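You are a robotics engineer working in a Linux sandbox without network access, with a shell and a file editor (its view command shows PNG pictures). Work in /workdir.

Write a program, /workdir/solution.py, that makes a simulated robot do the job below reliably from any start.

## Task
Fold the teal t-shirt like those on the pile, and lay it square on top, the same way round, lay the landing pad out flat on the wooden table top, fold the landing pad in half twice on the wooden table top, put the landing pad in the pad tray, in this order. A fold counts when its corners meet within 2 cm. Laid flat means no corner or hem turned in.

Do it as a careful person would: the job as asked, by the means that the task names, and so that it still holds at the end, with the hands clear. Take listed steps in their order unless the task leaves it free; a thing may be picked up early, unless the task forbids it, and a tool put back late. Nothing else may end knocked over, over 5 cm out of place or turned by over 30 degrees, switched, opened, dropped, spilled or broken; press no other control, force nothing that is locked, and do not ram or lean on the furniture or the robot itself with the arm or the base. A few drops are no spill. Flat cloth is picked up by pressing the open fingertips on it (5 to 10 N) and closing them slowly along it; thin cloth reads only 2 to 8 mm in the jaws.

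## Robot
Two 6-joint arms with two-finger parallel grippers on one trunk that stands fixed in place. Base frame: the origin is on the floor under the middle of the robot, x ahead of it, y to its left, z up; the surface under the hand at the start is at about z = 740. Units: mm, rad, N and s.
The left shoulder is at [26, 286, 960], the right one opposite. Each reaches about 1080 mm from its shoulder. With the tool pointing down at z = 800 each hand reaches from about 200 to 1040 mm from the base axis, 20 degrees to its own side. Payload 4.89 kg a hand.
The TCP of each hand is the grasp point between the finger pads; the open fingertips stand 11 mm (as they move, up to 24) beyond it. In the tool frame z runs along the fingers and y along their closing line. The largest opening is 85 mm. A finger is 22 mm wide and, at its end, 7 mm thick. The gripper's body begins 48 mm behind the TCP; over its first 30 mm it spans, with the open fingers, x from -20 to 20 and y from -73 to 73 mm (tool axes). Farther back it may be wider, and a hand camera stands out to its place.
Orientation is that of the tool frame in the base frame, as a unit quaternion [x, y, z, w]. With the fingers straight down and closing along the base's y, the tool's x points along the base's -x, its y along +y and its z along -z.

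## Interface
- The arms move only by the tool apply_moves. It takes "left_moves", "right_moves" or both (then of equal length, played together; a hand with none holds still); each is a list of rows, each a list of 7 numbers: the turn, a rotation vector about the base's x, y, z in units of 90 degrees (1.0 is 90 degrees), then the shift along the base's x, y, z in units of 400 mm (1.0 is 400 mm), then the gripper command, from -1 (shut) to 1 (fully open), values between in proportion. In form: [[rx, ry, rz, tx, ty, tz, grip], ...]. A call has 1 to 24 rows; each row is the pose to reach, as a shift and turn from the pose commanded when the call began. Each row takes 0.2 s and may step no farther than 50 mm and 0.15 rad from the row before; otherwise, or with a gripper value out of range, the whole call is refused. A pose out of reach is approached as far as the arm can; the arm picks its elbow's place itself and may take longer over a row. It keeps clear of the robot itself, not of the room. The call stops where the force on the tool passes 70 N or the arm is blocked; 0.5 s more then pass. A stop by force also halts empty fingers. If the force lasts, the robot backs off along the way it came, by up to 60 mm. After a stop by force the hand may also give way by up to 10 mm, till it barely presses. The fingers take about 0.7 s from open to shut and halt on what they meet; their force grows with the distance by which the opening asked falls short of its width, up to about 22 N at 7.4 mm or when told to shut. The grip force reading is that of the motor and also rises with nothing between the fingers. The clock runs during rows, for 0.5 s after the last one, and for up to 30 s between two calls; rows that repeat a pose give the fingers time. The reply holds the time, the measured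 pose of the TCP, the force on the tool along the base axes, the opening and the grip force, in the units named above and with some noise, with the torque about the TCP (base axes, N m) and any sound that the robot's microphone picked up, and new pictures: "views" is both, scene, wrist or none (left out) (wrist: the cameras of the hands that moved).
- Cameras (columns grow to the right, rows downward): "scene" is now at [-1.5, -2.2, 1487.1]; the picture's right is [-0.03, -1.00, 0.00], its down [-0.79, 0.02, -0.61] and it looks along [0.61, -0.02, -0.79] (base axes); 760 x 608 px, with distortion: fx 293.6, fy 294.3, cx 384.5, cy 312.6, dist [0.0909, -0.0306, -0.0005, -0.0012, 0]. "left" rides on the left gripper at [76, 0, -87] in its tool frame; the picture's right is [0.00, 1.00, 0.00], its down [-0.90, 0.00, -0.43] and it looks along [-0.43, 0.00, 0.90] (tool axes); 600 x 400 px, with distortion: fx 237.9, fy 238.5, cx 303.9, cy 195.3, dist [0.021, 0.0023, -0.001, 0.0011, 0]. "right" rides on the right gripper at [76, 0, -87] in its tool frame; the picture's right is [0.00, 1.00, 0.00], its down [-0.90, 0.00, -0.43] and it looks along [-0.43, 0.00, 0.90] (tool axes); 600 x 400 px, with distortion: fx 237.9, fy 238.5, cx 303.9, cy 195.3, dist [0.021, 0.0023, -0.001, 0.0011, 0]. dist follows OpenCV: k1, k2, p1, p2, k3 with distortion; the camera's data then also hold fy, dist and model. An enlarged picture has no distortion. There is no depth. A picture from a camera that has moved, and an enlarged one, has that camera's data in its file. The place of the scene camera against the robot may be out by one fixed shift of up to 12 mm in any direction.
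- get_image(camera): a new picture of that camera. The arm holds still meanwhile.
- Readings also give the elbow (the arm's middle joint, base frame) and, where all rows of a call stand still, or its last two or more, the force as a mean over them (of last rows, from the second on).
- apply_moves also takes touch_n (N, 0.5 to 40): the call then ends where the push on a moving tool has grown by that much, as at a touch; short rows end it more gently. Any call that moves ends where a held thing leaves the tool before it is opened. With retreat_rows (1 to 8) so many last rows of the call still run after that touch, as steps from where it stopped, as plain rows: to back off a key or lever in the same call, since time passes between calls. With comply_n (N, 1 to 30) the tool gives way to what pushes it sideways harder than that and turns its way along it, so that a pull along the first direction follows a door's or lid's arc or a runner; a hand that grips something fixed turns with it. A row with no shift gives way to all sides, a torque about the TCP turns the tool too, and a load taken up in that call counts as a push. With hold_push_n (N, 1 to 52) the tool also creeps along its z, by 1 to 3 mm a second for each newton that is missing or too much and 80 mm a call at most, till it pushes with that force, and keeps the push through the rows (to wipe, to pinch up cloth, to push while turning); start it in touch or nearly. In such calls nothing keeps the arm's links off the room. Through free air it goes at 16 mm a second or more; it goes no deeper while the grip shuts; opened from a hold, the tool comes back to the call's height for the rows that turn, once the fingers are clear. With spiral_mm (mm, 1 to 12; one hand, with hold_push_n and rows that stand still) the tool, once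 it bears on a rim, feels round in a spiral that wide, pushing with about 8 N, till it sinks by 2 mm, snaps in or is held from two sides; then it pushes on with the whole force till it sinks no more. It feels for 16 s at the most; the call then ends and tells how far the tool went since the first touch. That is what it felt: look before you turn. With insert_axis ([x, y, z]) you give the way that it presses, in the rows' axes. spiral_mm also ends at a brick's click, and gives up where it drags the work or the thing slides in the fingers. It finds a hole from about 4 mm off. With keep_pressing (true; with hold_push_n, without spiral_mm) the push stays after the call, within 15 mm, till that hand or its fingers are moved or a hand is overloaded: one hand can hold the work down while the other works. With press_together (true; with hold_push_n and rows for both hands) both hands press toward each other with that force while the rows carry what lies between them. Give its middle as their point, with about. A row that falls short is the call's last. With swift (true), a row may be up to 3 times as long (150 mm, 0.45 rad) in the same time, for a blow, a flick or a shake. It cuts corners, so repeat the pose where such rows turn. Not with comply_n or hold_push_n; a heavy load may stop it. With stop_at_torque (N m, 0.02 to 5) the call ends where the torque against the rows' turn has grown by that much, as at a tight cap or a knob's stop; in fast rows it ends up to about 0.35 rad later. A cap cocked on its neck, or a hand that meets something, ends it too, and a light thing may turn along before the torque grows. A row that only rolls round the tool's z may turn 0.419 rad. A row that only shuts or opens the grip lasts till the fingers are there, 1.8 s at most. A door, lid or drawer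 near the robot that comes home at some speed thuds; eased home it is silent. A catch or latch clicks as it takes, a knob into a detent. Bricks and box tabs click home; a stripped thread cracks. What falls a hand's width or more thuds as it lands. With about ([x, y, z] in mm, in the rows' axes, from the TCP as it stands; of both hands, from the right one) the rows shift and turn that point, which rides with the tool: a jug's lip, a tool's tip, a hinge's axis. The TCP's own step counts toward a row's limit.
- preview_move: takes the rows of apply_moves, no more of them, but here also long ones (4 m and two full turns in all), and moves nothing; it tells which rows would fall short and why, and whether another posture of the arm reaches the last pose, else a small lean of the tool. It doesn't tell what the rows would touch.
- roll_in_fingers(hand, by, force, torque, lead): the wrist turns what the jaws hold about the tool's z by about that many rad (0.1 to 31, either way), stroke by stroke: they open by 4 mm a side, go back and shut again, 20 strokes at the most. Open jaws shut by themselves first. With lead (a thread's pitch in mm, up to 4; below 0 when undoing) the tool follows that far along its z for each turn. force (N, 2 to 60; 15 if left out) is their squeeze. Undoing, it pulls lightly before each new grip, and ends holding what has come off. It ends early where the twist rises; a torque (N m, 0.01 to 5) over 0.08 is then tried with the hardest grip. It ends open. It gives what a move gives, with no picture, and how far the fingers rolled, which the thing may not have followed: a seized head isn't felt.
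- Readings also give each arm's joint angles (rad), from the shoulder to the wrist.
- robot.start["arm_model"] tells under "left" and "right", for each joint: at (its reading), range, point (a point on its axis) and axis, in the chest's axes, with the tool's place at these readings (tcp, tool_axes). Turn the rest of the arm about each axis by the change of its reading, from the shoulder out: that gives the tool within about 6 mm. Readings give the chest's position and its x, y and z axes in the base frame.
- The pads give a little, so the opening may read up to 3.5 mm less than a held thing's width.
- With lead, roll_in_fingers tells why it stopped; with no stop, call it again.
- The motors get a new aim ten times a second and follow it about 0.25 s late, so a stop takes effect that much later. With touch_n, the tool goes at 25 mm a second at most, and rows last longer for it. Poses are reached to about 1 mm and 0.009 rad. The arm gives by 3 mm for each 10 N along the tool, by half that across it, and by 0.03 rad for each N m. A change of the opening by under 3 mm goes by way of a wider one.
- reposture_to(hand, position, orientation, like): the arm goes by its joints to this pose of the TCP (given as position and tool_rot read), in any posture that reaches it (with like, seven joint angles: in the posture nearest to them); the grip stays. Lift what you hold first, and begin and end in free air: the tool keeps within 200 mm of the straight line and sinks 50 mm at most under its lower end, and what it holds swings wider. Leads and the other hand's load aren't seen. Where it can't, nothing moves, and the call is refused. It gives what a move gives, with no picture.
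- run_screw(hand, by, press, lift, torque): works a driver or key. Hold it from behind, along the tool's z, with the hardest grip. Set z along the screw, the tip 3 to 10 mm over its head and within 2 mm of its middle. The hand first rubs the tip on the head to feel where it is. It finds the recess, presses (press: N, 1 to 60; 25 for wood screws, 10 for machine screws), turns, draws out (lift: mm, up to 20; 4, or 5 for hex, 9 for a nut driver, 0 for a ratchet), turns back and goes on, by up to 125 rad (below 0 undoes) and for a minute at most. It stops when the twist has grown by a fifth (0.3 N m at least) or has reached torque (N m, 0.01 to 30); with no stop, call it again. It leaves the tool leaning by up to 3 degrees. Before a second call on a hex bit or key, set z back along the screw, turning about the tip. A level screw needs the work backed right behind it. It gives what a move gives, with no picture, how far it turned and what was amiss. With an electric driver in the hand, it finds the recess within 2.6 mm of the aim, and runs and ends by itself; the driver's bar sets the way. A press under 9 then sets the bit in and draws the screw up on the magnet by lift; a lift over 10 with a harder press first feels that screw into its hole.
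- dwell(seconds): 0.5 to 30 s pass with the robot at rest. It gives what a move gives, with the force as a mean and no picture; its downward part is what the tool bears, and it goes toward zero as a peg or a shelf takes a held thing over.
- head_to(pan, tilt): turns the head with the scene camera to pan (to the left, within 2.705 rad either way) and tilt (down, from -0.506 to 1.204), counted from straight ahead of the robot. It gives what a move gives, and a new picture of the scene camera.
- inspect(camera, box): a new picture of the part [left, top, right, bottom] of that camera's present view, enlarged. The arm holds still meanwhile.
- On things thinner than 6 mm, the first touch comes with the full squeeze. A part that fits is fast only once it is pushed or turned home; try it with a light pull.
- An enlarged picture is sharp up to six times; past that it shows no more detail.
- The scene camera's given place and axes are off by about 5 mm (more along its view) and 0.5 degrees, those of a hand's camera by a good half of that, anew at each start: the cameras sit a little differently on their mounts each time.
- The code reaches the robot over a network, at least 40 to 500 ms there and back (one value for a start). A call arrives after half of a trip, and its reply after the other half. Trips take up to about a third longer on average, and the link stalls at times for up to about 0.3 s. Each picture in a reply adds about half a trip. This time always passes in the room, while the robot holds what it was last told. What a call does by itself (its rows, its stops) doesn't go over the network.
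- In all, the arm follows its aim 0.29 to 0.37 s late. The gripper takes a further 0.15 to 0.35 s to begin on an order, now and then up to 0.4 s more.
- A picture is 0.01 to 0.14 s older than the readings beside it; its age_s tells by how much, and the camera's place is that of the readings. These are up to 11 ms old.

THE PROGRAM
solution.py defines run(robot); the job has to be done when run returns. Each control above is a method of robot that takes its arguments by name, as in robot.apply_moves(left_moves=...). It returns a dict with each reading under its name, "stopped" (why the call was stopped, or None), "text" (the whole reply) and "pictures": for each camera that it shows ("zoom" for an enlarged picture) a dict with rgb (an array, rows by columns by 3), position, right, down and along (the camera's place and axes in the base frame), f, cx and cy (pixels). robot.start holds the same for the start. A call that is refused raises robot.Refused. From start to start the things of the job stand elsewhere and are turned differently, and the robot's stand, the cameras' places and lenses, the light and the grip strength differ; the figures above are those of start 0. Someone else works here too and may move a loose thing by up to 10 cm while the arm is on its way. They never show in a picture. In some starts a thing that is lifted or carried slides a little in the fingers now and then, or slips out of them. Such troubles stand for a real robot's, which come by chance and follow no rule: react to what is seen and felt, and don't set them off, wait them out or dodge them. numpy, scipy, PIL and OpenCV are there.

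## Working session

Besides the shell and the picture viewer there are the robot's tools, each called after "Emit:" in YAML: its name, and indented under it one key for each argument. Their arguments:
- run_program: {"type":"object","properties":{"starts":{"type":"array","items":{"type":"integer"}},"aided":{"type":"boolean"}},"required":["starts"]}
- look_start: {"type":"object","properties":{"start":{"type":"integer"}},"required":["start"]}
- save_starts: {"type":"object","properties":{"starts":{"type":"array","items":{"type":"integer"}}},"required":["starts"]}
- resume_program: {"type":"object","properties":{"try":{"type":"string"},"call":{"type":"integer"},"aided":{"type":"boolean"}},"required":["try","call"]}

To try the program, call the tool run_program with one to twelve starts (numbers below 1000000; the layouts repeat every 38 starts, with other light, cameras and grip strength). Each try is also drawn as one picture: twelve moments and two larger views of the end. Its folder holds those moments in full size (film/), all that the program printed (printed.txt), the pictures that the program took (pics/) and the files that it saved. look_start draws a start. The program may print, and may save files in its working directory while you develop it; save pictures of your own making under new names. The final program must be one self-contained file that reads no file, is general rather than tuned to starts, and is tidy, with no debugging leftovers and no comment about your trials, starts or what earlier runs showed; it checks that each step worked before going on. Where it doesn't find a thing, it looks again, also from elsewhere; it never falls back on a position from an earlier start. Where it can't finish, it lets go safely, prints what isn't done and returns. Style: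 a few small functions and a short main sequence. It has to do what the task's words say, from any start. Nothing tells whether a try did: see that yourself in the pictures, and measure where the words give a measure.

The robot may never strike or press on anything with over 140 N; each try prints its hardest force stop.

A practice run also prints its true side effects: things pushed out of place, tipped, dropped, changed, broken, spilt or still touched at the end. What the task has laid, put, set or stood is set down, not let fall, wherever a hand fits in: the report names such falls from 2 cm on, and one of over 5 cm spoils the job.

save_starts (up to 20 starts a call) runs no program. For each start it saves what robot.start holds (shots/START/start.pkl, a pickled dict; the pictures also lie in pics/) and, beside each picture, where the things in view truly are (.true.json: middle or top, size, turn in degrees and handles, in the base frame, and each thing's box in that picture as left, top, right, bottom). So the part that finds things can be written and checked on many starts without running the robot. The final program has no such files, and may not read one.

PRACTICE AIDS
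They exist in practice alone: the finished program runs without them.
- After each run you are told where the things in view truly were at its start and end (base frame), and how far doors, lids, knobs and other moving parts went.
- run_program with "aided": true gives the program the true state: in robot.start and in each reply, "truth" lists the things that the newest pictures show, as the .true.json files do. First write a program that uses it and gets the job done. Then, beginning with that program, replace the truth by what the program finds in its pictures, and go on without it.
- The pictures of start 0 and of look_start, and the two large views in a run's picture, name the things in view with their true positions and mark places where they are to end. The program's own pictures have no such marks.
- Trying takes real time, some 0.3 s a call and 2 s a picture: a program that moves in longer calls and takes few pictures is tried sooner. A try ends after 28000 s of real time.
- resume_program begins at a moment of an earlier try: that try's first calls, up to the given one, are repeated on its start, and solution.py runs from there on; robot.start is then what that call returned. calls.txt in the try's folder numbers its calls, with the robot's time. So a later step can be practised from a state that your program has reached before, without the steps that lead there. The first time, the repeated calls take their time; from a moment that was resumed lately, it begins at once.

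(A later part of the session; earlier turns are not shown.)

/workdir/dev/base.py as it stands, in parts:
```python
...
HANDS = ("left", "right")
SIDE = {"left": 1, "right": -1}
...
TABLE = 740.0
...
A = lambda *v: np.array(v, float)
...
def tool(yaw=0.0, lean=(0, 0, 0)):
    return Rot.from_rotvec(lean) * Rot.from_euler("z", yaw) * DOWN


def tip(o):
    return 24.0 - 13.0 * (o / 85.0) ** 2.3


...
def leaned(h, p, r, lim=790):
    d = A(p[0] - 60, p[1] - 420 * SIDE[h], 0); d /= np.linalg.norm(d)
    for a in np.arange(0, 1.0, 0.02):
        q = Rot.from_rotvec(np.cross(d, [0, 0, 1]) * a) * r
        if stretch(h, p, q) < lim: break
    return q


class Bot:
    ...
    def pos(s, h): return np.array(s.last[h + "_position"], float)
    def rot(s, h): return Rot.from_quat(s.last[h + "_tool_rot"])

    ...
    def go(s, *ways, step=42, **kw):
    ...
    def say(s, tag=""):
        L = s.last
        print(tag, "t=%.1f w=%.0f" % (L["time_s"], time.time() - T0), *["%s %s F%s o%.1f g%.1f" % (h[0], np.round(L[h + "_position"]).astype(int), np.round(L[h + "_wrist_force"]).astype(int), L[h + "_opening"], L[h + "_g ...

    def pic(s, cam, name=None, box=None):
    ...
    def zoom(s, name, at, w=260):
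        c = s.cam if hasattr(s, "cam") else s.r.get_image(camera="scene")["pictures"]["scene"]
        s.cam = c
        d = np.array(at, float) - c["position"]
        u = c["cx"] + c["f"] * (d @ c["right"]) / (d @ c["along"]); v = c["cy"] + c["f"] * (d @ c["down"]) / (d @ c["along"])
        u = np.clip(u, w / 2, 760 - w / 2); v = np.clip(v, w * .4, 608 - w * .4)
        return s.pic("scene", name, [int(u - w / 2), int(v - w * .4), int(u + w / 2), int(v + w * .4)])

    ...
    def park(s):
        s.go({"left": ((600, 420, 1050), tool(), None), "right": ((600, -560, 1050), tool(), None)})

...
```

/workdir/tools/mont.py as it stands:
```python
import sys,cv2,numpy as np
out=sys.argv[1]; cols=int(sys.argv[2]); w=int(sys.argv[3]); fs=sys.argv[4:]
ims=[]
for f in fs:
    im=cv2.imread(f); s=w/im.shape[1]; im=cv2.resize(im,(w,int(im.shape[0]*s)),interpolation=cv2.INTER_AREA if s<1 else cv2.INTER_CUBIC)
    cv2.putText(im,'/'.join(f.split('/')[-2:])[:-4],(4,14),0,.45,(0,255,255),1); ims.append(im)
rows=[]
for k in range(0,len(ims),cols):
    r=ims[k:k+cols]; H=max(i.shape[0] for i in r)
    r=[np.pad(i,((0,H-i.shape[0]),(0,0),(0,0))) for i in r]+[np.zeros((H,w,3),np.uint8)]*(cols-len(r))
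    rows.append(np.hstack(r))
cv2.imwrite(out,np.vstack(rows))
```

```bash
cd /workdir; grep -h "RES\|^end" runs/005*/log.txt | cut -c1-70; head -1 runs/005_start0/log.txt; grep -h "pressed\|pinched\|!" runs/005_start{16,17}/log.txt
```

```text
RES own 14 o 60 inset 60 2.0 2.1 21.6 21.3
RES own 14 o 45 inset 50 2.4 2.4 21.7 21.8
RES own 14 o 30 inset 50 0.1 2.2 17.9 21.4
RES own 14 o 60 inset 18 0.0 1.9 17.1 21.9
RES own 14 o 45 inset 12 0.0 2.0 17.3 21.8
RES own 14 o 30 inset 8 0.1 2.4 17.9 4.4
end t=93.3 w=245 l [496 277 800] F[ 0  0 -1] o30.4 g0.0 r [583 -73 799
RES own 4 o 60 inset 60 0.0 2.5 19.5 4.7
RES own 4 o 45 inset 50 2.5 0.0 24.2 19.8
RES own 4 o 30 inset 50 2.0 1.5 23.9 23.5
RES own 4 o 60 inset 18 0.0 0.0 20.2 19.7
RES own 4 o 45 inset 12 0.1 0.0 19.9 19.3
RES own 4 o 30 inset 8 0.1 0.0 19.3 19.6
end t=113.6 w=227 l [512 524 800] F[0 0 1] o29.6 g0.1 r [532 159 800] 
RES two 12 o 60 inset 60 0.1 0.0 22.1 21.6
RES two 12 o 45 inset 50 0.1 0.0 21.3 18.7
RES two 12 o 30 inset 50 0.0 0.0 21.0 13.0
RES two 12 o 60 inset 18 0.0 0.1 19.0 21.9
RES two 12 o 45 inset 12 0.0 2.3 22.2 26.8
RES two 12 o 30 inset 8 0.0 0.0 20.9 20.8
end t=81.6 w=192 l [577 376 799] F[ 0 -1  0] o29.7 g0.1 r [601  13 801
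RES two 7 o 60 inset 60 0.0 2.1 29.8 13.4
RES two 7 o 45 inset 50 1.8 2.8 23.2 36.9
RES two 7 o 30 inset 50 0.0 0.1 29.3 29.4
RES two 7 o 60 inset 18 0.1 0.2 29.8 30.1
RES two 7 o 45 inset 12 0.0 1.0 29.9 0.0
RES two 7 o 30 inset 8 0.0 0.1 30.2 30.0
end t=126.7 w=296 l [516 395 799] F[ 0 -1  1] o29.8 g0.0 r [553  33 80
RES own 8 o 60 inset 60 0.0 0.0 18.9 20.1
RES own 8 o 45 inset 50 0.0 2.3 20.1 17.7
RES own 8 o 30 inset 50 0.0 3.4 19.9 5.1
RES own 8 o 60 inset 18 2.4 3.3 24.6 4.6
RES own 8 o 45 inset 12 0.0 2.1 20.8 24.2
RES own 8 o 30 inset 8 0.2 2.3 20.1 25.2
end t=98.0 w=237 l [538 345 800] F[ 0 -1  0] o30.1 g0.1 r [571 -15 800
RES two 4 o 60 inset 60 0.0 2.3 34.1 13.0
RES two 4 o 45 inset 50 2.5 2.7 41.8 30.4
RES two 4 o 30 inset 50 2.1 1.9 41.8 41.6
RES two 4 o 60 inset 18 0.0 0.2 33.4 33.6
RES two 4 o 45 inset 12 1.5 0.2 41.5 30.5
RES two 4 o 30 inset 8 0.1 0.0 33.9 33.8
end t=109.6 w=273 l [492 406 800] F[ 0  0 -1] o30.0 g0.1 r [474  42 79
RES hold 12 o 60 inset 60 1.9 7.5 43.5 17.4
RES hold 12 o 45 inset 50 2.1 2.4 44.0 44.3
RES hold 12 o 30 inset 50 1.9 1.1 44.3 43.9
RES hold 12 o 60 inset 18 0.1 2.1 31.3 17.4
RES hold 12 o 45 inset 12 1.6 1.4 43.9 44.0
RES hold 12 o 30 inset 8 0.0 0.0 35.5 31.4
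end t=87.4 w=264 l [581 293 802] F[0 0 0] o30.1 g0.0 r [594 -71 800] F
RES hold 4 o 60 inset 60 1.6 2.6 35.0 7.9
RES hold 4 o 45 inset 50 1.9 1.4 34.9 35.4
RES hold 4 o 30 inset 50 0.1 0.0 27.5 28.8
RES hold 4 o 60 inset 18 3.1 0.0 7.7 25.0
RES hold 4 o 45 inset 12 0.0 2.2 28.1 5.5
RES hold 4 o 30 inset 8 0.0 0.1 26.8 28.2
end t=103.1 w=272 l [531 302 800] F[1 0 0] o30.3 g0.1 r [568 -61 799] 
RES hold 7 o 60 inset 60 2.2 1.8 33.6 34.3
RES hold 7 o 45 inset 50 2.8 3.0 13.9 33.3
RES hold 7 o 30 inset 50 0.0 2.4 27.7 34.1
RES hold 7 o 60 inset 18 0.0 2.4 27.6 16.2
RES hold 7 o 45 inset 12 0.2 1.5 9.9 29.7
RES hold 7 o 30 inset 8 0.0 2.0 27.6 33.2
end t=89.3 w=263 l [526 480 802] F[0 0 1] o30.0 g0.0 r [476 120 799] F
/workdir/runs/005_start0 2
 pressed t=6.2 w=6 l [444 350 760] F[-1  0  8] o60.7 g1.8 r [455  90 760] F[-2  0  7] o60.4 g0.8
 pinched t=17.1 w=46 l [444 349 766] F[0 1 1] o0.0 g29.8 r [456  90 766] F[-1  0  6] o2.1 g13.8
 pressed t=26.5 w=71 l [493 348 763] F[-1  1  7] o45.6 g1.3 r [526  73 763] F[-2 -2  6] o45.7 g0.5
 pinched t=32.4 w=94 l [494 343 766] F[  3 -19   6] o1.8 g22.8 r [526  80 765] F[-2 20  8] o3.5 g36.8
 pressed t=41.2 w=122 l [537 349 765] F[-2 -1  7] o29.7 g0.3 r [568  72 765] F[-2  0  7] o29.9 g0.6
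   ! stopped in row 9 (right hand): the held thing left the tool; the commanded pose is now the measured one
 pinched t=44.8 w=135 l [537 349 766] F[-1  1  3] o16.7 g1.6 r [568  72 766] F[1 0 1] o16.5 g1.6
 pressed t=54.4 w=156 l [402 371 759] F[-1 -1  6] o60.9 g1.8 r [448  34 760] F[-1  0  7] o60.7 g1.9
 pinched t=65.9 w=183 l [401 372 766] F[0 0 1] o0.1 g29.8 r [448  33 766] F[-1  0  6] o0.2 g29.8
 pressed t=75.3 w=199 l [466 384 764] F[0 0 6] o45.1 g1.0 r [504  31 763] F[-1  1  6] o45.0 g0.8
 pinched t=94.8 w=244 l [466 384 766] F[ 2 -1  6] o1.2 g0.1 r [505  30 766] F[ 0 -2  7] o0.4 g0.2
 pressed t=105.0 w=257 l [517 395 765] F[0 0 9] o30.0 g0.6 r [553  34 765] F[-1  0  7] o29.9 g0.5
 pinched t=121.5 w=289 l [517 394 765] F[-4  0 14] o0.0 g29.7 r [553  34 766] F[-1  0  5] o1.7 g0.0
 pressed t=6.2 w=6 l [441 292 760] F[-2  0  8] o60.9 g0.7 r [477  33 760] F[-1  0  7] o61.1 g1.0
   ! stopped in row 10 (left hand): the held thing left the tool; the commanded pose is now the measured one
 pinched t=10.8 w=24 l [443 292 765] F[1 1 0] o34.2 g0.6 r [477  34 766] F[0 1 2] o19.8 g0.1
 pressed t=19.7 w=36 l [496 306 763] F[-3  2 11] o45.6 g2.7 r [535  29 763] F[0 0 6] o45.3 g0.7
   ! stopped in row 9 (left hand): the held thing left the tool; the commanded pose is now the measured one
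 pinched t=24.2 w=50 l [496 306 766] F[-1  0  2] o6.6 g0.1 r [535  30 766] F[1 0 0] o7.7 g0.0
 pressed t=32.2 w=71 l [552 300 765] F[ 0 -1  6] o30.6 g1.0 r [588  24 765] F[2 0 5] o30.5 g0.5
 pinched t=41.4 w=94 l [551 301 766] F[0 0 3] o0.0 g20.5 r [588  24 766] F[-1  2  6] o3.5 g5.9
 pressed t=49.4 w=119 l [410 306 760] F[-2  0  7] o60.9 g2.1 r [467 -27 760] F[-1  1  6] o60.9 g2.3
 pinched t=62.4 w=150 l [410 305 766] F[ 1 -7  7] o2.4 g25.2 r [468 -26 767] F[0 5 8] o6.4 g13.4
 pressed t=70.9 w=170 l [492 328 763] F[-1 -2  4] o45.4 g1.5 r [522 -17 763] F[-2  0  6] o45.5 g1.1
 pinched t=78.7 w=191 l [491 328 765] F[-18  -2  53] o0.0 g20.3 r [523 -17 766] F[0 1 3] o2.1 g24.7
   ! stopped in row 3 (left hand): the held thing left the tool; the commanded pose is now the measured one
 pressed t=86.7 w=204 l [538 345 765] F[0 0 3] o30.0 g0.2 r [570 -16 765] F[0 1 5] o30.6 g1.5
 pinched t=93.1 w=224 l [538 345 766] F[1 0 2] o0.2 g20.2 r [570 -16 766] F[2 1 5] o2.3 g24.0
```

```bash
cd /workdir; cat > dev/ident.py <<'E'
import sys, os
def which(robot):
    sys.stdout = open("log.txt", "w", buffering=1)
    import re
    return int(re.search(r"start(\d+)", os.getcwd()).group(1))

E
cat > dev/e4.py <<'E'
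def run(robot):
    k = which(robot) // 38
    b = Bot(robot)
    c = np.array(b.truth["landing pad"]["own_corners"])
    u = c[3] - c[2]; u[2] = 0; u /= np.linalg.norm(u); yaw = np.arctan2(u[1], u[0]) - np.pi / 2
    inset, push = [(60, 3), (60, 8), (15, 3), (15, 8)][k]
    o = 60
    p = c[0] + 0.12 * (c[3] - c[0]) - inset * u; p[2] = 742 + tip(o)
    # the right hand looks from the side
    b.go({"left": (p + A(0, 0, 60), tool(yaw), o)}, {"left": (p + A(0, 0, 1), tool(yaw), o), "step": 20})
    still = lambda g, n: {"left": (None, None, g), "rows": n}
    b.go(still(o, 6), hold_push_n=push); b.say("pressed")
    print(b.last["left_tool_rot"], b.last["left_torque"], b.last["left_position"])
    b.pic("left", "z", [190, 170, 410, 290])
    for g in (48, 36, 24, 12, 0):
        b.go(still(g, 3), still(g, 2), hold_push_n=push); b.say("g")
        print(b.last["left_tool_rot"], b.last["left_torque"], b.last["left_position"], b.last.get("left_mean force"))
        b.pic("left", "z", [190, 170, 410, 290])
E
cat dev/base.py dev/ident.py dev/e4.py > solution.py
```

```text
(no output)
```

Emit:
run_program:
  starts: [6,44,82,120]
  aided: true

```text
start 6: the program ran to its end; ended at 16 s after 13 calls; force stops 0; side effects: landing pad is still touched; picture: runs/006_start6/film.png
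truly, at the start (base frame, mm): teal t-shirt middle [556.0, -100.0, 742.0], its own corners (two of the hem, then the upper outer ends) [[325.0, 67.0, 742.0], [325.0, -267.0, 742.0], [671.0, -352.0, 743.0], [671.0, 152.0, 743.0]], the middle of its top edge [759.0, -100.0, 742.0], 100% lying open; landing pad middle [477.0, 309.0, 741.0], its own corners [[291.0, 514.0, 741.0], [277.0, 132.0, 741.0], [653.0, 111.0, 745.0], [668.0, 492.0, 747.0]], 100% lying open; wooden table top top [655.0, -100.0, 740.0], turned -90.0 degrees; pad tray top [810.0, 490.0, 744.0], turned 25.0 degrees; pad tray middle [810.0, 490.0, 757.0], turned 25.0 degrees
truly, at the end (base frame, mm): teal t-shirt middle [556.0, -100.0, 742.0], its own corners (two of the hem, then the upper outer ends) [[325.0, 67.0, 742.0], [325.0, -267.0, 742.0], [671.0, -352.0, 743.0], [671.0, 152.0, 743.0]], the middle of its top edge [759.0, -100.0, 742.0], 100% lying open; landing pad middle [469.0, 319.0, 741.0], its own corners [[286.0, 484.0, 741.0], [267.0, 151.0, 740.0], [641.0, 121.0, 752.0], [663.0, 501.0, 745.0]], 98% lying open; wooden table top top [655.0, -100.0, 740.0], turned -90.0 degrees; pad tray top [810.0, 490.0, 744.0], turned 25.0 degrees

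start 44: the program ran to its end; ended at 20 s after 13 calls; force stops 0; side effects: landing pad is still touched; picture: runs/006_start44/film.png
truly, at the start (base frame, mm): teal t-shirt middle [556.0, -100.0, 742.0], its own corners (two of the hem, then the upper outer ends) [[325.0, 67.0, 742.0], [325.0, -267.0, 742.0], [671.0, -352.0, 743.0], [671.0, 152.0, 743.0]], the middle of its top edge [759.0, -100.0, 742.0], 100% lying open; landing pad middle [477.0, 309.0, 741.0], its own corners [[291.0, 514.0, 741.0], [277.0, 132.0, 741.0], [653.0, 111.0, 745.0], [668.0, 492.0, 747.0]], 100% lying open; wooden table top top [655.0, -100.0, 740.0], turned -90.0 degrees; pad tray top [810.0, 490.0, 744.0], turned 25.0 degrees; pad tray middle [810.0, 490.0, 757.0], turned 25.0 degrees
truly, at the end (base frame, mm): teal t-shirt middle [556.0, -100.0, 742.0], its own corners (two of the hem, then the upper outer ends) [[325.0, 67.0, 742.0], [325.0, -267.0, 742.0], [671.0, -352.0, 742.0], [671.0, 152.0, 742.0]], the middle of its top edge [759.0, -100.0, 742.0], 100% lying open; landing pad middle [474.0, 311.0, 741.0], its own corners [[289.0, 512.0, 742.0], [273.0, 139.0, 741.0], [650.0, 113.0, 746.0], [667.0, 494.0, 746.0]], 100% lying open; wooden table top top [655.0, -100.0, 740.0], turned -90.0 degrees; pad tray top [810.0, 490.0, 744.0], turned 25.0 degrees

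start 82: the program ran to its end; ended at 18 s after 13 calls; force stops 0; side effects: landing pad is still touched; picture: runs/006_start82/film.png
truly, at the start (base frame, mm): teal t-shirt middle [556.0, -100.0, 742.0], its own corners (two of the hem, then the upper outer ends) [[325.0, 67.0, 742.0], [325.0, -267.0, 742.0], [671.0, -352.0, 743.0], [671.0, 152.0, 743.0]], the middle of its top edge [759.0, -100.0, 742.0], 100% lying open; landing pad middle [477.0, 309.0, 741.0], its own corners [[291.0, 514.0, 741.0], [277.0, 132.0, 741.0], [653.0, 111.0, 745.0], [668.0, 492.0, 747.0]], 100% lying open; wooden table top top [655.0, -100.0, 740.0], turned -90.0 degrees; pad tray top [810.0, 490.0, 744.0], turned 25.0 degrees; pad tray middle [810.0, 490.0, 757.0], turned 25.0 degrees
truly, at the end (base frame, mm): teal t-shirt middle [556.0, -100.0, 742.0], its own corners (two of the hem, then the upper outer ends) [[325.0, 67.0, 742.0], [325.0, -267.0, 742.0], [671.0, -352.0, 743.0], [671.0, 152.0, 743.0]], the middle of its top edge [759.0, -100.0, 742.0], 100% lying open; landing pad middle [476.0, 311.0, 741.0], its own corners [[294.0, 517.0, 743.0], [273.0, 139.0, 741.0], [650.0, 112.0, 745.0], [669.0, 492.0, 747.0]], 100% lying open; wooden table top top [655.0, -100.0, 740.0], turned -90.0 degrees; pad tray top [810.0, 490.0, 744.0], turned 25.0 degrees

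start 120: the program ran to its end; ended at 23 s after 13 calls; force stops 0; side effects: landing pad is still touched; picture: runs/006_start120/film.png
truly, at the start (base frame, mm): teal t-shirt middle [556.0, -100.0, 742.0], its own corners (two of the hem, then the upper outer ends) [[325.0, 67.0, 742.0], [325.0, -267.0, 742.0], [671.0, -352.0, 743.0], [671.0, 152.0, 743.0]], the middle of its top edge [759.0, -100.0, 742.0], 100% lying open; landing pad middle [477.0, 309.0, 741.0], its own corners [[291.0, 514.0, 741.0], [277.0, 132.0, 741.0], [653.0, 111.0, 745.0], [668.0, 492.0, 747.0]], 100% lying open; wooden table top top [655.0, -100.0, 740.0], turned -90.0 degrees; pad tray top [810.0, 490.0, 744.0], turned 25.0 degrees; pad tray middle [810.0, 490.0, 757.0], turned 25.0 degrees; folded teal t-shirt middle [495.0, -505.0, 771.0], turned -89.0 degrees; folded teal t-shirt middle [505.0, -501.0, 750.0], turned -91.0 degrees
truly, at the end (base frame, mm): teal t-shirt middle [556.0, -100.0, 742.0], its own corners (two of the hem, then the upper outer ends) [[325.0, 67.0, 742.0], [325.0, -267.0, 742.0], [671.0, -352.0, 743.0], [671.0, 152.0, 743.0]], the middle of its top edge [759.0, -100.0, 742.0], 100% lying open; landing pad middle [472.0, 322.0, 741.0], its own corners [[297.0, 509.0, 744.0], [263.0, 162.0, 737.0], [638.0, 117.0, 752.0], [668.0, 496.0, 747.0]], 100% lying open; wooden table top top [655.0, -100.0, 740.0], turned -90.0 degrees; pad tray top [810.0, 490.0, 744.0], turned 25.0 degrees; folded teal t-shirt middle [495.0, -505.0, 771.0], turned -89.0 degrees; folded teal t-shirt middle [505.0, -501.0, 750.0], turned -91.0 degrees
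```

```bash
cd /workdir; for s in 6 44 82 120; do tail -n +3 runs/006_start$s/log.txt | grep -v "landing\|shirt" | sed 's/ r \[.*//' | paste - -; done; python3 tools/mont.py my/a.png 6 300 runs/006_start{6,44,82,120}/0*.png
```

```text
   ! left hand out of reach, approached as far as the arm can: row 12 (row 12: the arm would meet the robot's body; short by 4.0 mm and 0.0 rad)	   ! left hand out of reach, approached as far as the arm can: row 1 (row 1: the arm would meet the robot's body; short by 0.0 mm and 0.0 rad)
pressed t=4.7 w=2 l [332 451 765] F[ 0 -1  0] o60.1 g0.0	[0.019, 1.0, -0.001, 0.0] [-0.01, -0.04, -0.02] [331.8, 451.2, 764.9]
   ! left hand out of reach, approached as far as the arm can: row 1 (row 1: the arm would meet the robot's body; short by 0.0 mm and 0.0 rad)	g t=6.3 w=4 l [332 451 765] F[0 0 0] o55.9 g0.0
[0.019, 1.0, -0.001, 0.0] [-0.02, -0.03, -0.05] [331.8, 451.3, 764.8] None	g t=8.5 w=8 l [332 451 764] F[-1  0  4] o35.6 g0.0
[0.019, 1.0, 0.0, 0.001] [0.03, 0.0, 0.0] [332.0, 451.4, 764.4] [-0.19, 0.02, 2.65]	g t=10.8 w=12 l [332 452 766] F[1 0 2] o23.1 g1.3
[0.019, 1.0, 0.001, -0.001] [0.01, 0.0, -0.03] [332.1, 451.6, 765.5] [0.37, 0.21, 3.8]	   ! left hand out of reach, approached as far as the arm can: row 3 (row 3: the arm would meet the robot's body; short by 0.0 mm and 0.0 rad)
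g t=12.7 w=17 l [332 451 766] F[0 0 4] o10.9 g1.1	[0.019, 1.0, 0.001, -0.001] [0.01, -0.01, 0.0] [332.1, 451.2, 765.7] [0.41, -0.31, 1.77]
g t=15.9 w=25 l [332 452 766] F[ 0 -1  2] o2.4 g34.2	[0.019, 1.0, 0.0, -0.001] [0.02, -0.01, -0.04] [332.4, 451.6, 765.5] [0.06, -0.23, 2.75]
   ! left hand out of reach, approached as far as the arm can: row 2 (row 2: the arm would meet the robot's body; short by 0.0 mm and 0.0 rad)	pressed t=4.4 w=4 l [334 451 760] F[0 0 6] o60.7 g2.6
[0.018, 1.0, 0.001, 0.0] [-0.02, 0.0, -0.01] [333.7, 451.0, 760.0]	g t=6.8 w=9 l [334 452 763] F[0 0 6] o47.5 g0.1
[0.018, 1.0, 0.001, 0.001] [-0.06, 0.19, -0.01] [334.2, 451.6, 762.6] [-0.7, -0.17, 10.56]	g t=9.9 w=17 l [334 451 764] F[2 0 1] o35.6 g0.1
[0.018, 1.0, 0.001, 0.001] [-0.09, 0.12, -0.01] [334.2, 451.3, 764.5] [-0.7, -0.29, 7.63]	g t=13.0 w=26 l [334 451 766] F[ 0 -1  2] o23.6 g0.2
[0.018, 1.0, -0.001, -0.001] [0.02, -0.01, 0.0] [334.0, 450.9, 765.8] [-0.33, -0.24, 8.37]	g t=16.8 w=36 l [334 451 766] F[-1  1  0] o12.3 g0.0
[0.019, 1.0, 0.001, 0.001] [-0.02, 0.05, -0.04] [334.4, 451.4, 766.0] [-0.64, -0.34, 8.28]	g t=19.9 w=44 l [334 451 766] F[1 0 3] o0.0 g25.0
[0.019, 1.0, 0.0, 0.0] [-0.14, 0.11, 0.01] [334.1, 451.4, 766.1] [-0.94, -0.32, 7.42]	
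pressed t=5.1 w=4 l [336 497 760] F[0 1 3] o60.4 g0.9	[0.02, 1.0, -0.002, 0.0] [-0.14, 0.0, -0.02] [336.2, 496.6, 760.0]
g t=8.2 w=11 l [337 497 762] F[1 1 4] o48.5 g0.6	[0.019, 1.0, -0.002, 0.002] [-0.1, -0.02, 0.04] [337.0, 496.9, 762.3] [0.11, 0.09, 4.28]
g t=10.2 w=15 l [336 496 764] F[0 0 2] o36.8 g0.3	[0.019, 1.0, 0.0, -0.001] [-0.04, -0.01, 0.05] [336.3, 496.4, 764.2] [0.17, 0.04, 4.0]
g t=12.3 w=20 l [337 496 766] F[0 0 2] o23.1 g0.1	[0.02, 1.0, -0.001, 0.0] [-0.01, 0.0, 0.01] [336.7, 496.5, 765.5] [-0.01, -0.09, 3.88]
g t=15.0 w=24 l [337 497 766] F[0 0 3] o11.1 g0.4	[0.02, 1.0, -0.001, 0.0] [-0.01, 0.02, 0.02] [336.8, 496.7, 766.0] [-0.11, 0.13, 3.43]
g t=18.2 w=29 l [337 496 766] F[0 0 4] o0.0 g22.6	[0.02, 1.0, -0.001, 0.001] [0.0, -0.01, 0.0] [336.6, 496.3, 765.7] [-0.21, -0.21, 2.68]
pressed t=4.7 w=4 l [336 496 759] F[-1 -1  8] o61.1 g2.4	[0.02, 1.0, -0.004, -0.001] [-0.3, 0.0, -0.04] [336.2, 495.6, 759.4]
g t=7.4 w=10 l [336 495 762] F[ 1 -2  5] o48.5 g2.2	[0.019, 1.0, -0.004, 0.002] [-0.08, -0.04, 0.04] [336.4, 494.9, 762.3] [-0.18, -1.34, 8.55]
g t=10.0 w=17 l [337 495 764] F[ 0 -1 18] o34.8 g2.9	[0.019, 1.0, -0.001, -0.001] [-0.32, -0.01, 0.03] [336.6, 495.4, 763.8] [-0.05, -1.2, 10.02]
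g t=12.9 w=24 l [336 496 765] F[1 0 3] o22.9 g1.3	[0.018, 1.0, -0.003, 0.0] [-0.05, 0.01, -0.03] [336.4, 495.8, 765.1] [-0.18, -0.13, 8.19]
g t=17.0 w=33 l [336 496 766] F[2 1 2] o10.4 g0.5	[0.019, 1.0, -0.001, 0.0] [-0.14, 0.09, 0.0] [336.5, 496.3, 766.2] [-0.13, -0.2, 8.11]
g t=22.6 w=47 l [335 495 766] F[-1 -1  0] o2.3 g30.7	[0.019, 1.0, -0.001, 0.0] [0.04, -0.11, -0.03] [335.3, 495.1, 765.6] [-0.49, -0.51, 7.7]
```

View /workdir/my/a.png

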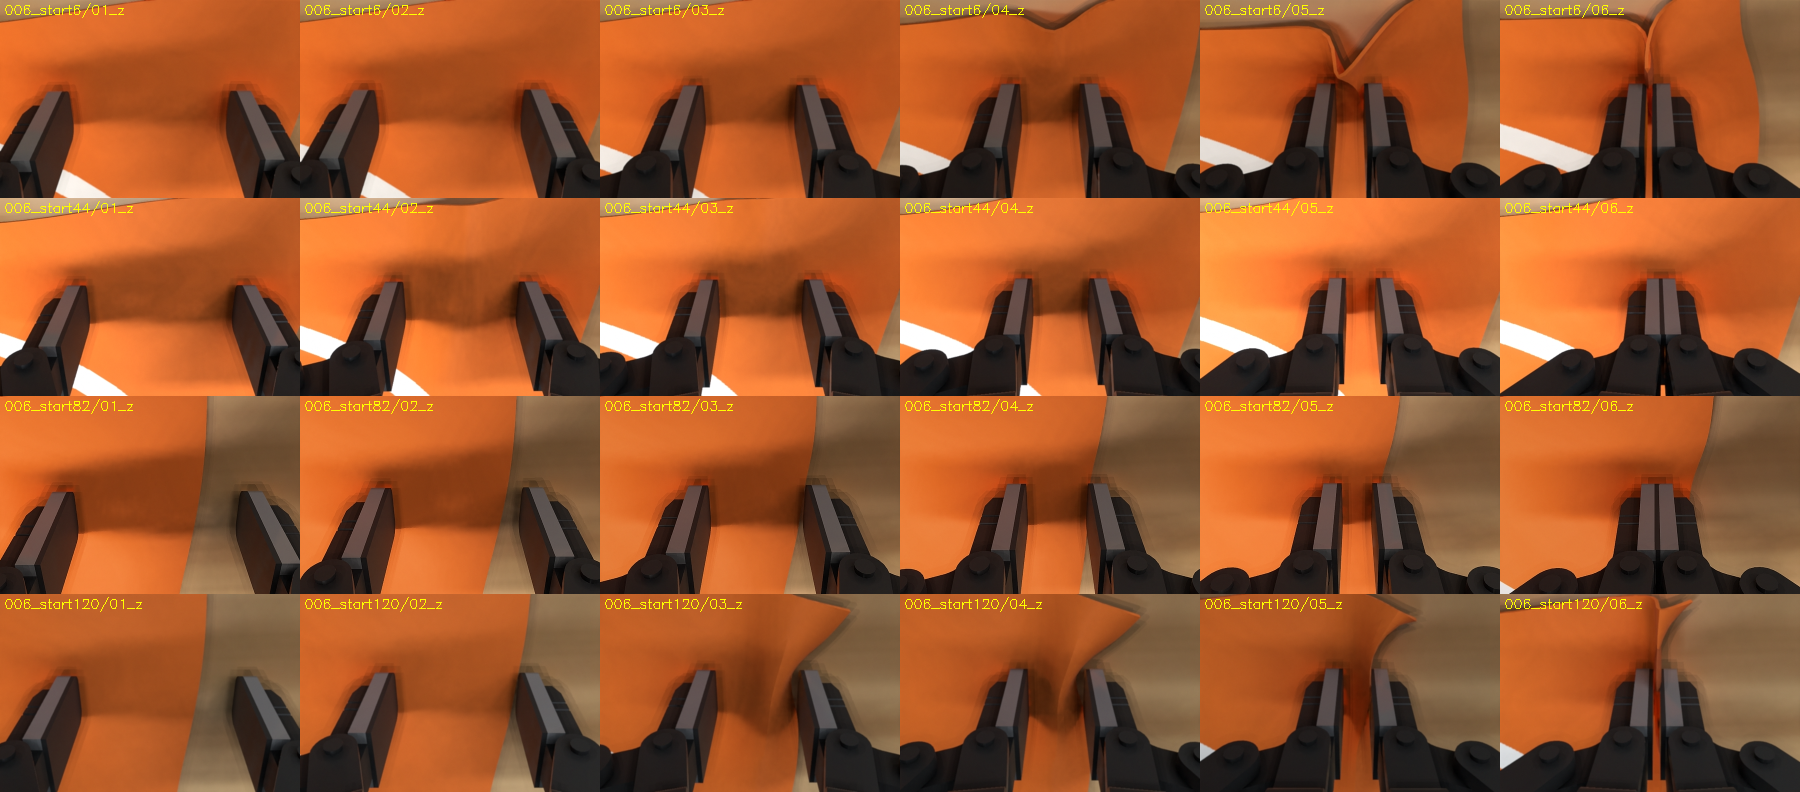

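```bash
cd /workdir; cat > tools/vis.py <<'E'
import cv2,numpy as np,pickle,sys
def project(c,P):
    d=np.asarray(P,float)-c['position']
    z=d@c['along']; z=np.where(z>1,z,np.nan); x=d@c['right']/z; y=d@c['down']/z
    if c.get('dist') is not None:
        k1,k2,p1,p2,k3=c['dist']; r=x*x+y*y; k=1+r*(k1+r*(k2+r*k3)); k=np.where(r<3,k,np.nan)
        x,y=x*k+2*p1*x*y+p2*(r+2*x*x),y*k+p1*(r+2*y*y)+2*p2*x*y
    return np.nan_to_num(np.stack([c['cx']+c['f']*x,c['cy']+c.get('fy',c['f'])*y],-1),nan=-9)
def ortho(c,x0,x1,y0,y1,z=742,s=1.0,grid=0):
    X,Y=np.meshgrid(np.arange(x1,x0,-s),np.arange(y1,y0,-s),indexing='ij')
    uv=project(c,np.stack([X,Y,np.full_like(X,z)],-1)).astype(np.float32)
    im=cv2.remap(c['rgb'][:,:,::-1].copy(),uv[...,0],uv[...,1],cv2.INTER_LINEAR)
    if grid:
        o=im.copy()
        for x in range(int(np.ceil(x0/grid))*grid,int(x1),grid):
            r=int((x1-x)/s); cv2.line(o,(0,r),(9999,r),(255,255,255),1); cv2.putText(im,str(x),(0,r-2),0,.35,(0,0,0),1);cv2.putText(o,str(x),(0,r-2),0,.35,(0,0,0),1)
        for y in range(int(np.ceil(y0/grid))*grid,int(y1),grid):
            r=int((y1-y)/s); cv2.line(o,(r,0),(r,9999),(255,255,255),1)
            for q in(im,o): cv2.putText(q,str(y),(r+1,im.shape[0]-3),0,.35,(0,0,0),1)
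        im=cv2.addWeighted(im,.75,o,.25,0)
    return im
E
python3 - <<'E'
import sys; sys.path.insert(0,'tools')
from vis import *
s=pickle.load(open('shots/14/start.pkl','rb'))['pictures']
a=[ortho(s[k],270,850,-680,200,s=1,grid=50) for k in('right','scene')]
cv2.imwrite('my/a.png',np.hstack(a))
p=pickle.load(open('runs/004_start14/03_side.pkl','rb')); print({k:(v if k!='rgb' else v.shape) for k,v in p.items()})
E
```

```text
{'position': array([  -4.1,   -8.9, 1484.3]), 'right': array([-1.060e-01, -9.944e-01, -1.000e-04]), 'down': array([-0.8042,  0.0858, -0.5881]), 'along': array([ 0.5848, -0.0623, -0.8088]), 'f': 1033.5, 'cx': 346.7, 'cy': 325.0, 'age_s': 0.031, 'rgb': (607, 760, 3)}
```

View /workdir/my/a.png

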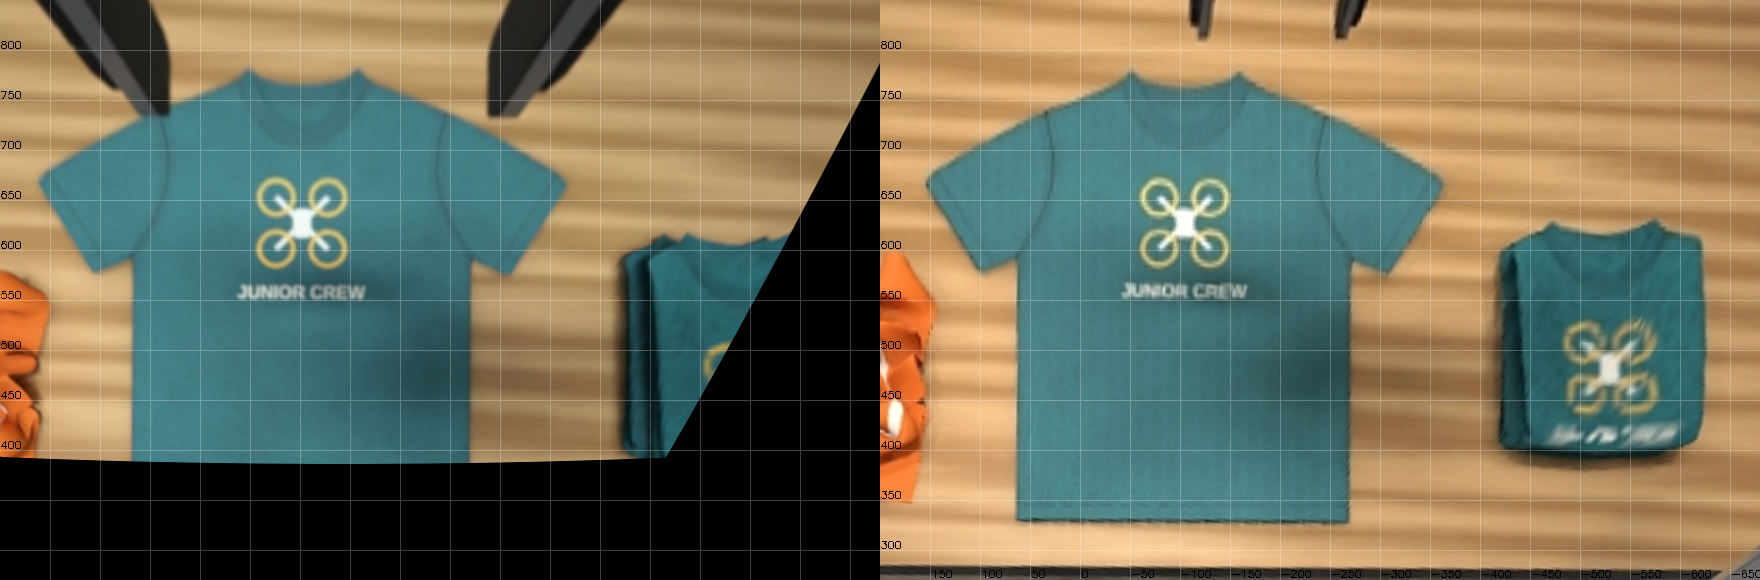

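```bash
cd /workdir; cat > dev/x.py <<'E'
def pinch(b, at, o=48, push=9, top=3, n=2, tries=3, hover=60):
    todo = dict(at)
    for k in range(tries):
        def pose(h, up):
            p = A(*at[h][0][:2], TABLE + top + up)
            r = leaned(h, p + A(0, 0, 24), tool(at[h][1]))
            return p - r.apply([0, 0, tip(o)]), r, o
        b.go({h: pose(h, hover if k == 0 else 25) for h in todo}, {**{h: pose(h, 0) for h in todo}, "step": 25})
        still = lambda g, n: {**{h: (None, None, g) for h in todo}, "rows": n}
        b.go(still(o, 2), still(0, n), still(0, 1), hold_push_n=push)
        b.say("pinched%d n=%d" % (k, n))
        todo = {h: at[h] for h in todo if b.last[h + "_opening"] < 0.8}
        if not todo: return


def tilt(d, a):
    """wrist leans toward d"""
    return Rot.from_rotvec(np.cross([0, 0, 1], A(d[0], d[1], 0)) * a)


def letgo(b, hands, o=20, back=40):
    b.go({h: (None, None, o) for h in hands})
    b.go({**{h: (b.pos(h) - b.rot(h).apply([0, 0, back]), None, o) for h in hands}, "step": 15},
         {h: (b.pos(h) - b.rot(h).apply([0, 0, back]) + A(0, 0, 90), None, o) for h in hands})


def carry(b, hands, pts, step=25):
    """pts: list of {hand: (tip xyz, rot)}"""
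    b.go(*[{h: (np.array(w[h][0]) - w[h][1].apply([0, 0, 24]), w[h][1], 0) for h in hands} for w in pts], step=step)
    b.say("carried")

E
cat > dev/e5.py <<'E'
def shirt(b, T, var, n):
    P = lambda u, v, z: T + A(u - 330, v, z)
    pinch(b, {"left": (P(16, 95, 0), 0), "right": (P(416, 95, 0), 0)}, n=n, top=4)
    X = 40
    two = lambda v, z, a=0: {"left": (P(16 + X, v, z), tilt((0, 1), a) * tool()), "right": (P(414 + X, v, z), tilt((0, 1), a) * tool())}
    carry(b, HANDS, [two(60, 150), two(50, 345), two(110, 345)], 35); b.pic("scene", "hang")
    carry(b, HANDS, [two(-85, 165)]); b.zoom("half", P(230, 0, 0), 300)
    carry(b, HANDS, [two(75, 14, 0.6)], 20); b.zoom("down", P(230, 0, 0), 300)
    letgo(b, HANDS); b.park(); b.zoom("strip", P(230, 0, 0), 220)
    pile = A(*b.truth["folded teal t-shirt"]["centre"][:2], 782)
    mid = X + 222
    if var == 0:
        pinch(b, {"left": (P(mid, 78, 0), -np.pi / 2), "right": (P(mid, -78, 0), np.pi / 2)}, n=n, top=8)
        two = lambda u, z, a=0: {"left": (P(u, 78, z), tilt((-1, 0), a) * tool(-np.pi / 2)), "right": (P(u, -78, z), tilt((-1, 0), a) * tool(np.pi / 2))}
        carry(b, HANDS, [two(mid + 60, 140), two(mid + 160, 215)]); b.zoom("tent", P(330, 0, 60), 260)
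        carry(b, HANDS, [two(mid - 60, 25, .6)])
        letgo(b, HANDS, 30); b.park(); b.zoom("pack", P(230, 0, 0), 220)
        pinch(b, {"right": (P(mid - 45, 0, 0), np.pi / 2)}, n=n, top=14, o=60)
        one = lambda p, a=0: {"right": (p, tilt((-1, 0), a) * tool(np.pi / 2))}
        carry(b, ["right"], [one(P(mid + 50, 0, 280)), one(pile + A(115, 0, 230))]); b.zoom("hang", pile + A(100, 0, 100), 260)
        carry(b, ["right"], [one(pile + A(110, 0, 180)), one(pile + A(-70, 0, 22), .3)])
        letgo(b, ["right"], 50)
    elif var == 1:
        pinch(b, {"right": (P(mid, 0, 0), np.pi / 2)}, n=n, top=6, o=70)
        one = lambda p, a=0: {"right": (p, tilt((-1, 0), a) * tool(np.pi / 2))}
        carry(b, ["right"], [one(P(mid, 0, 280)), one(pile + A(115, 0, 240))]); b.zoom("hang", pile + A(100, 0, 100), 260)
        carry(b, ["right"], [one(pile + A(110, 0, 195)), one(pile + A(-85, 0, 22), .6)])
        letgo(b, ["right"], 30)
    else:
        top = X + 405
        pinch(b, {"left": (P(top, 72, 0), -np.pi / 2), "right": (P(top, -72, 0), np.pi / 2)}, n=n, top=8)
        two = lambda u, z, a=0: {"left": (P(u, 72, z), tilt((1, 0), a) * tool(-np.pi / 2)), "right": (P(u, -72, z), tilt((1, 0), a) * tool(np.pi / 2))}
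        carry(b, HANDS, [two(top - 60, 200), two(top - 40, 400), two(top, 400)], 35); b.pic("scene", "hang")
        carry(b, HANDS, [two(top - 230, 170)])
        carry(b, HANDS, [two(top - 55, 22, .3)])
        letgo(b, HANDS, 40); b.park(); b.zoom("pack", P(230, 0, 0), 220)
        pinch(b, {"right": (P(top - 65, 0, 0), np.pi / 2)}, n=n, top=14, o=60)
        one = lambda p, a=0: {"right": (p, tilt((1, 0), a) * tool(np.pi / 2))}
        carry(b, ["right"], [one(P(top - 150, 0, 280)), one(pile + A(-115, 0, 230))]); b.zoom("hang", pile + A(0, 0, 100), 260)
        carry(b, ["right"], [one(pile + A(-110, 0, 170)), one(pile + A(60, 0, 22), .3)])
        letgo(b, ["right"], 50)
    b.park(); b.zoom("end", pile, 180)


def pad(b, T, var, n):
    C = lambda: np.array(b.truth["landing pad"]["own_corners"])
    c = C(); m = A(*c.mean(0)[:2], 740)
    v = c[3] - c[2]; v[2] = 0; v /= np.linalg.norm(v); u = A(v[1], -v[0], 0); yaw = np.arctan2(u[1], u[0])
    P = lambda a, bb, z: m + a * u + bb * v + A(0, 0, z)
    if var == 0:
        Y = {"left": yaw - np.pi / 2, "right": yaw + np.pi / 2}
        pinch(b, {h: (P(0, SIDE[h] * 174, 0), Y[h]) for h in HANDS}, n=n, top=2)
        two = lambda a, z, t=0: {h: (P(a, SIDE[h] * 173, z), tilt(-u, t) * tool(Y[h])) for h in HANDS}
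        carry(b, HANDS, [two(20, 100), two(120, 185), two(170, 180)]); b.zoom("tent", m, 260)
        carry(b, HANDS, [two(-20, 10, .6)], 20)
        letgo(b, HANDS)
    elif var == 1:
        Y = {"left": yaw, "right": yaw}
        pinch(b, {h: (P(178, SIDE[h] * 155, 0), Y[h]) for h in HANDS}, n=n, top=2)
        two = lambda a, z, t=0: {h: (P(a, SIDE[h] * 134, z), tilt(u, t) * tool(Y[h])) for h in HANDS}
        carry(b, HANDS, [two(120, 200), two(130, 385), two(200, 380)], 35); b.pic("scene", "hang")
        carry(b, HANDS, [two(-25, 178)]); b.zoom("half", m, 260)
        e = ((C()[0] + C()[1]) / 2 - m) @ u
        carry(b, HANDS, [two(e - 12, 5, 0)], 20)
        letgo(b, HANDS, 48)
    else:
        Y = {"left": yaw, "right": yaw}
        pinch(b, {h: (P(-180, SIDE[h] * 155, 0), Y[h]) for h in HANDS}, n=n, top=2)
        two = lambda a, z, t=0: {h: (P(a, SIDE[h] * 134, z), tilt(u, t) * tool(Y[h])) for h in HANDS}
        carry(b, HANDS, [two(-130, 90, 0), two(0, 165, .3), two(100, 110, .7), two(178, 14, 0.9)]); b.zoom("half", m, 260)
        letgo(b, HANDS, 48)
    b.park(); b.zoom("fold1", m, 220)
    c = C(); a1 = (c.mean(0) - m) @ u; v0 = (c.mean(0) - m) @ v
    Y = {"left": yaw, "right": yaw + np.pi * .99}
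    U = {"left": a1 - 172, "right": a1 - 20}
    Y["right"] = yaw
    if var == 1:
        pinch(b, {"left": (P(a1 - 95, v0, 0), yaw)}, n=n, top=4, o=60)
        two = lambda w, z, t=0: {"left": (P(a1 - 95, v0 + w, z), tilt(v, t) * tool(yaw))}
        hs = ["left"]
    else:
        U = {"left": a1 - 178, "right": a1 - 14}
        pinch(b, {h: (P(U[h], v0, 0), Y[h]) for h in HANDS}, n=n, top=4)
        two = lambda w, z, t=0: {h: (P(U[h], v0 + w, z), tilt(v, t) * tool(Y[h])) for h in HANDS}
        hs = HANDS
    carry(b, hs, [two(-20, 100), two(-80, 185), two(-130, 180)]); b.zoom("tent", m, 260)
    carry(b, hs, [two(60, 12, .6)], 20)
    letgo(b, hs); b.park(); b.zoom("fold2", m, 220)


def run(robot):
    k = which(robot)
    b = Bot(robot)
    T = np.array(b.truth["wooden table top"]["top"])
    (shirt if k % 38 == 14 else pad)(b, T, k // 38 % 3, (1, 2, 3)[k // 38 % 3])
    b.say("end")
E
cat dev/base.py dev/ident.py dev/x.py dev/e5.py > solution.py
```

```text
(no output)
```

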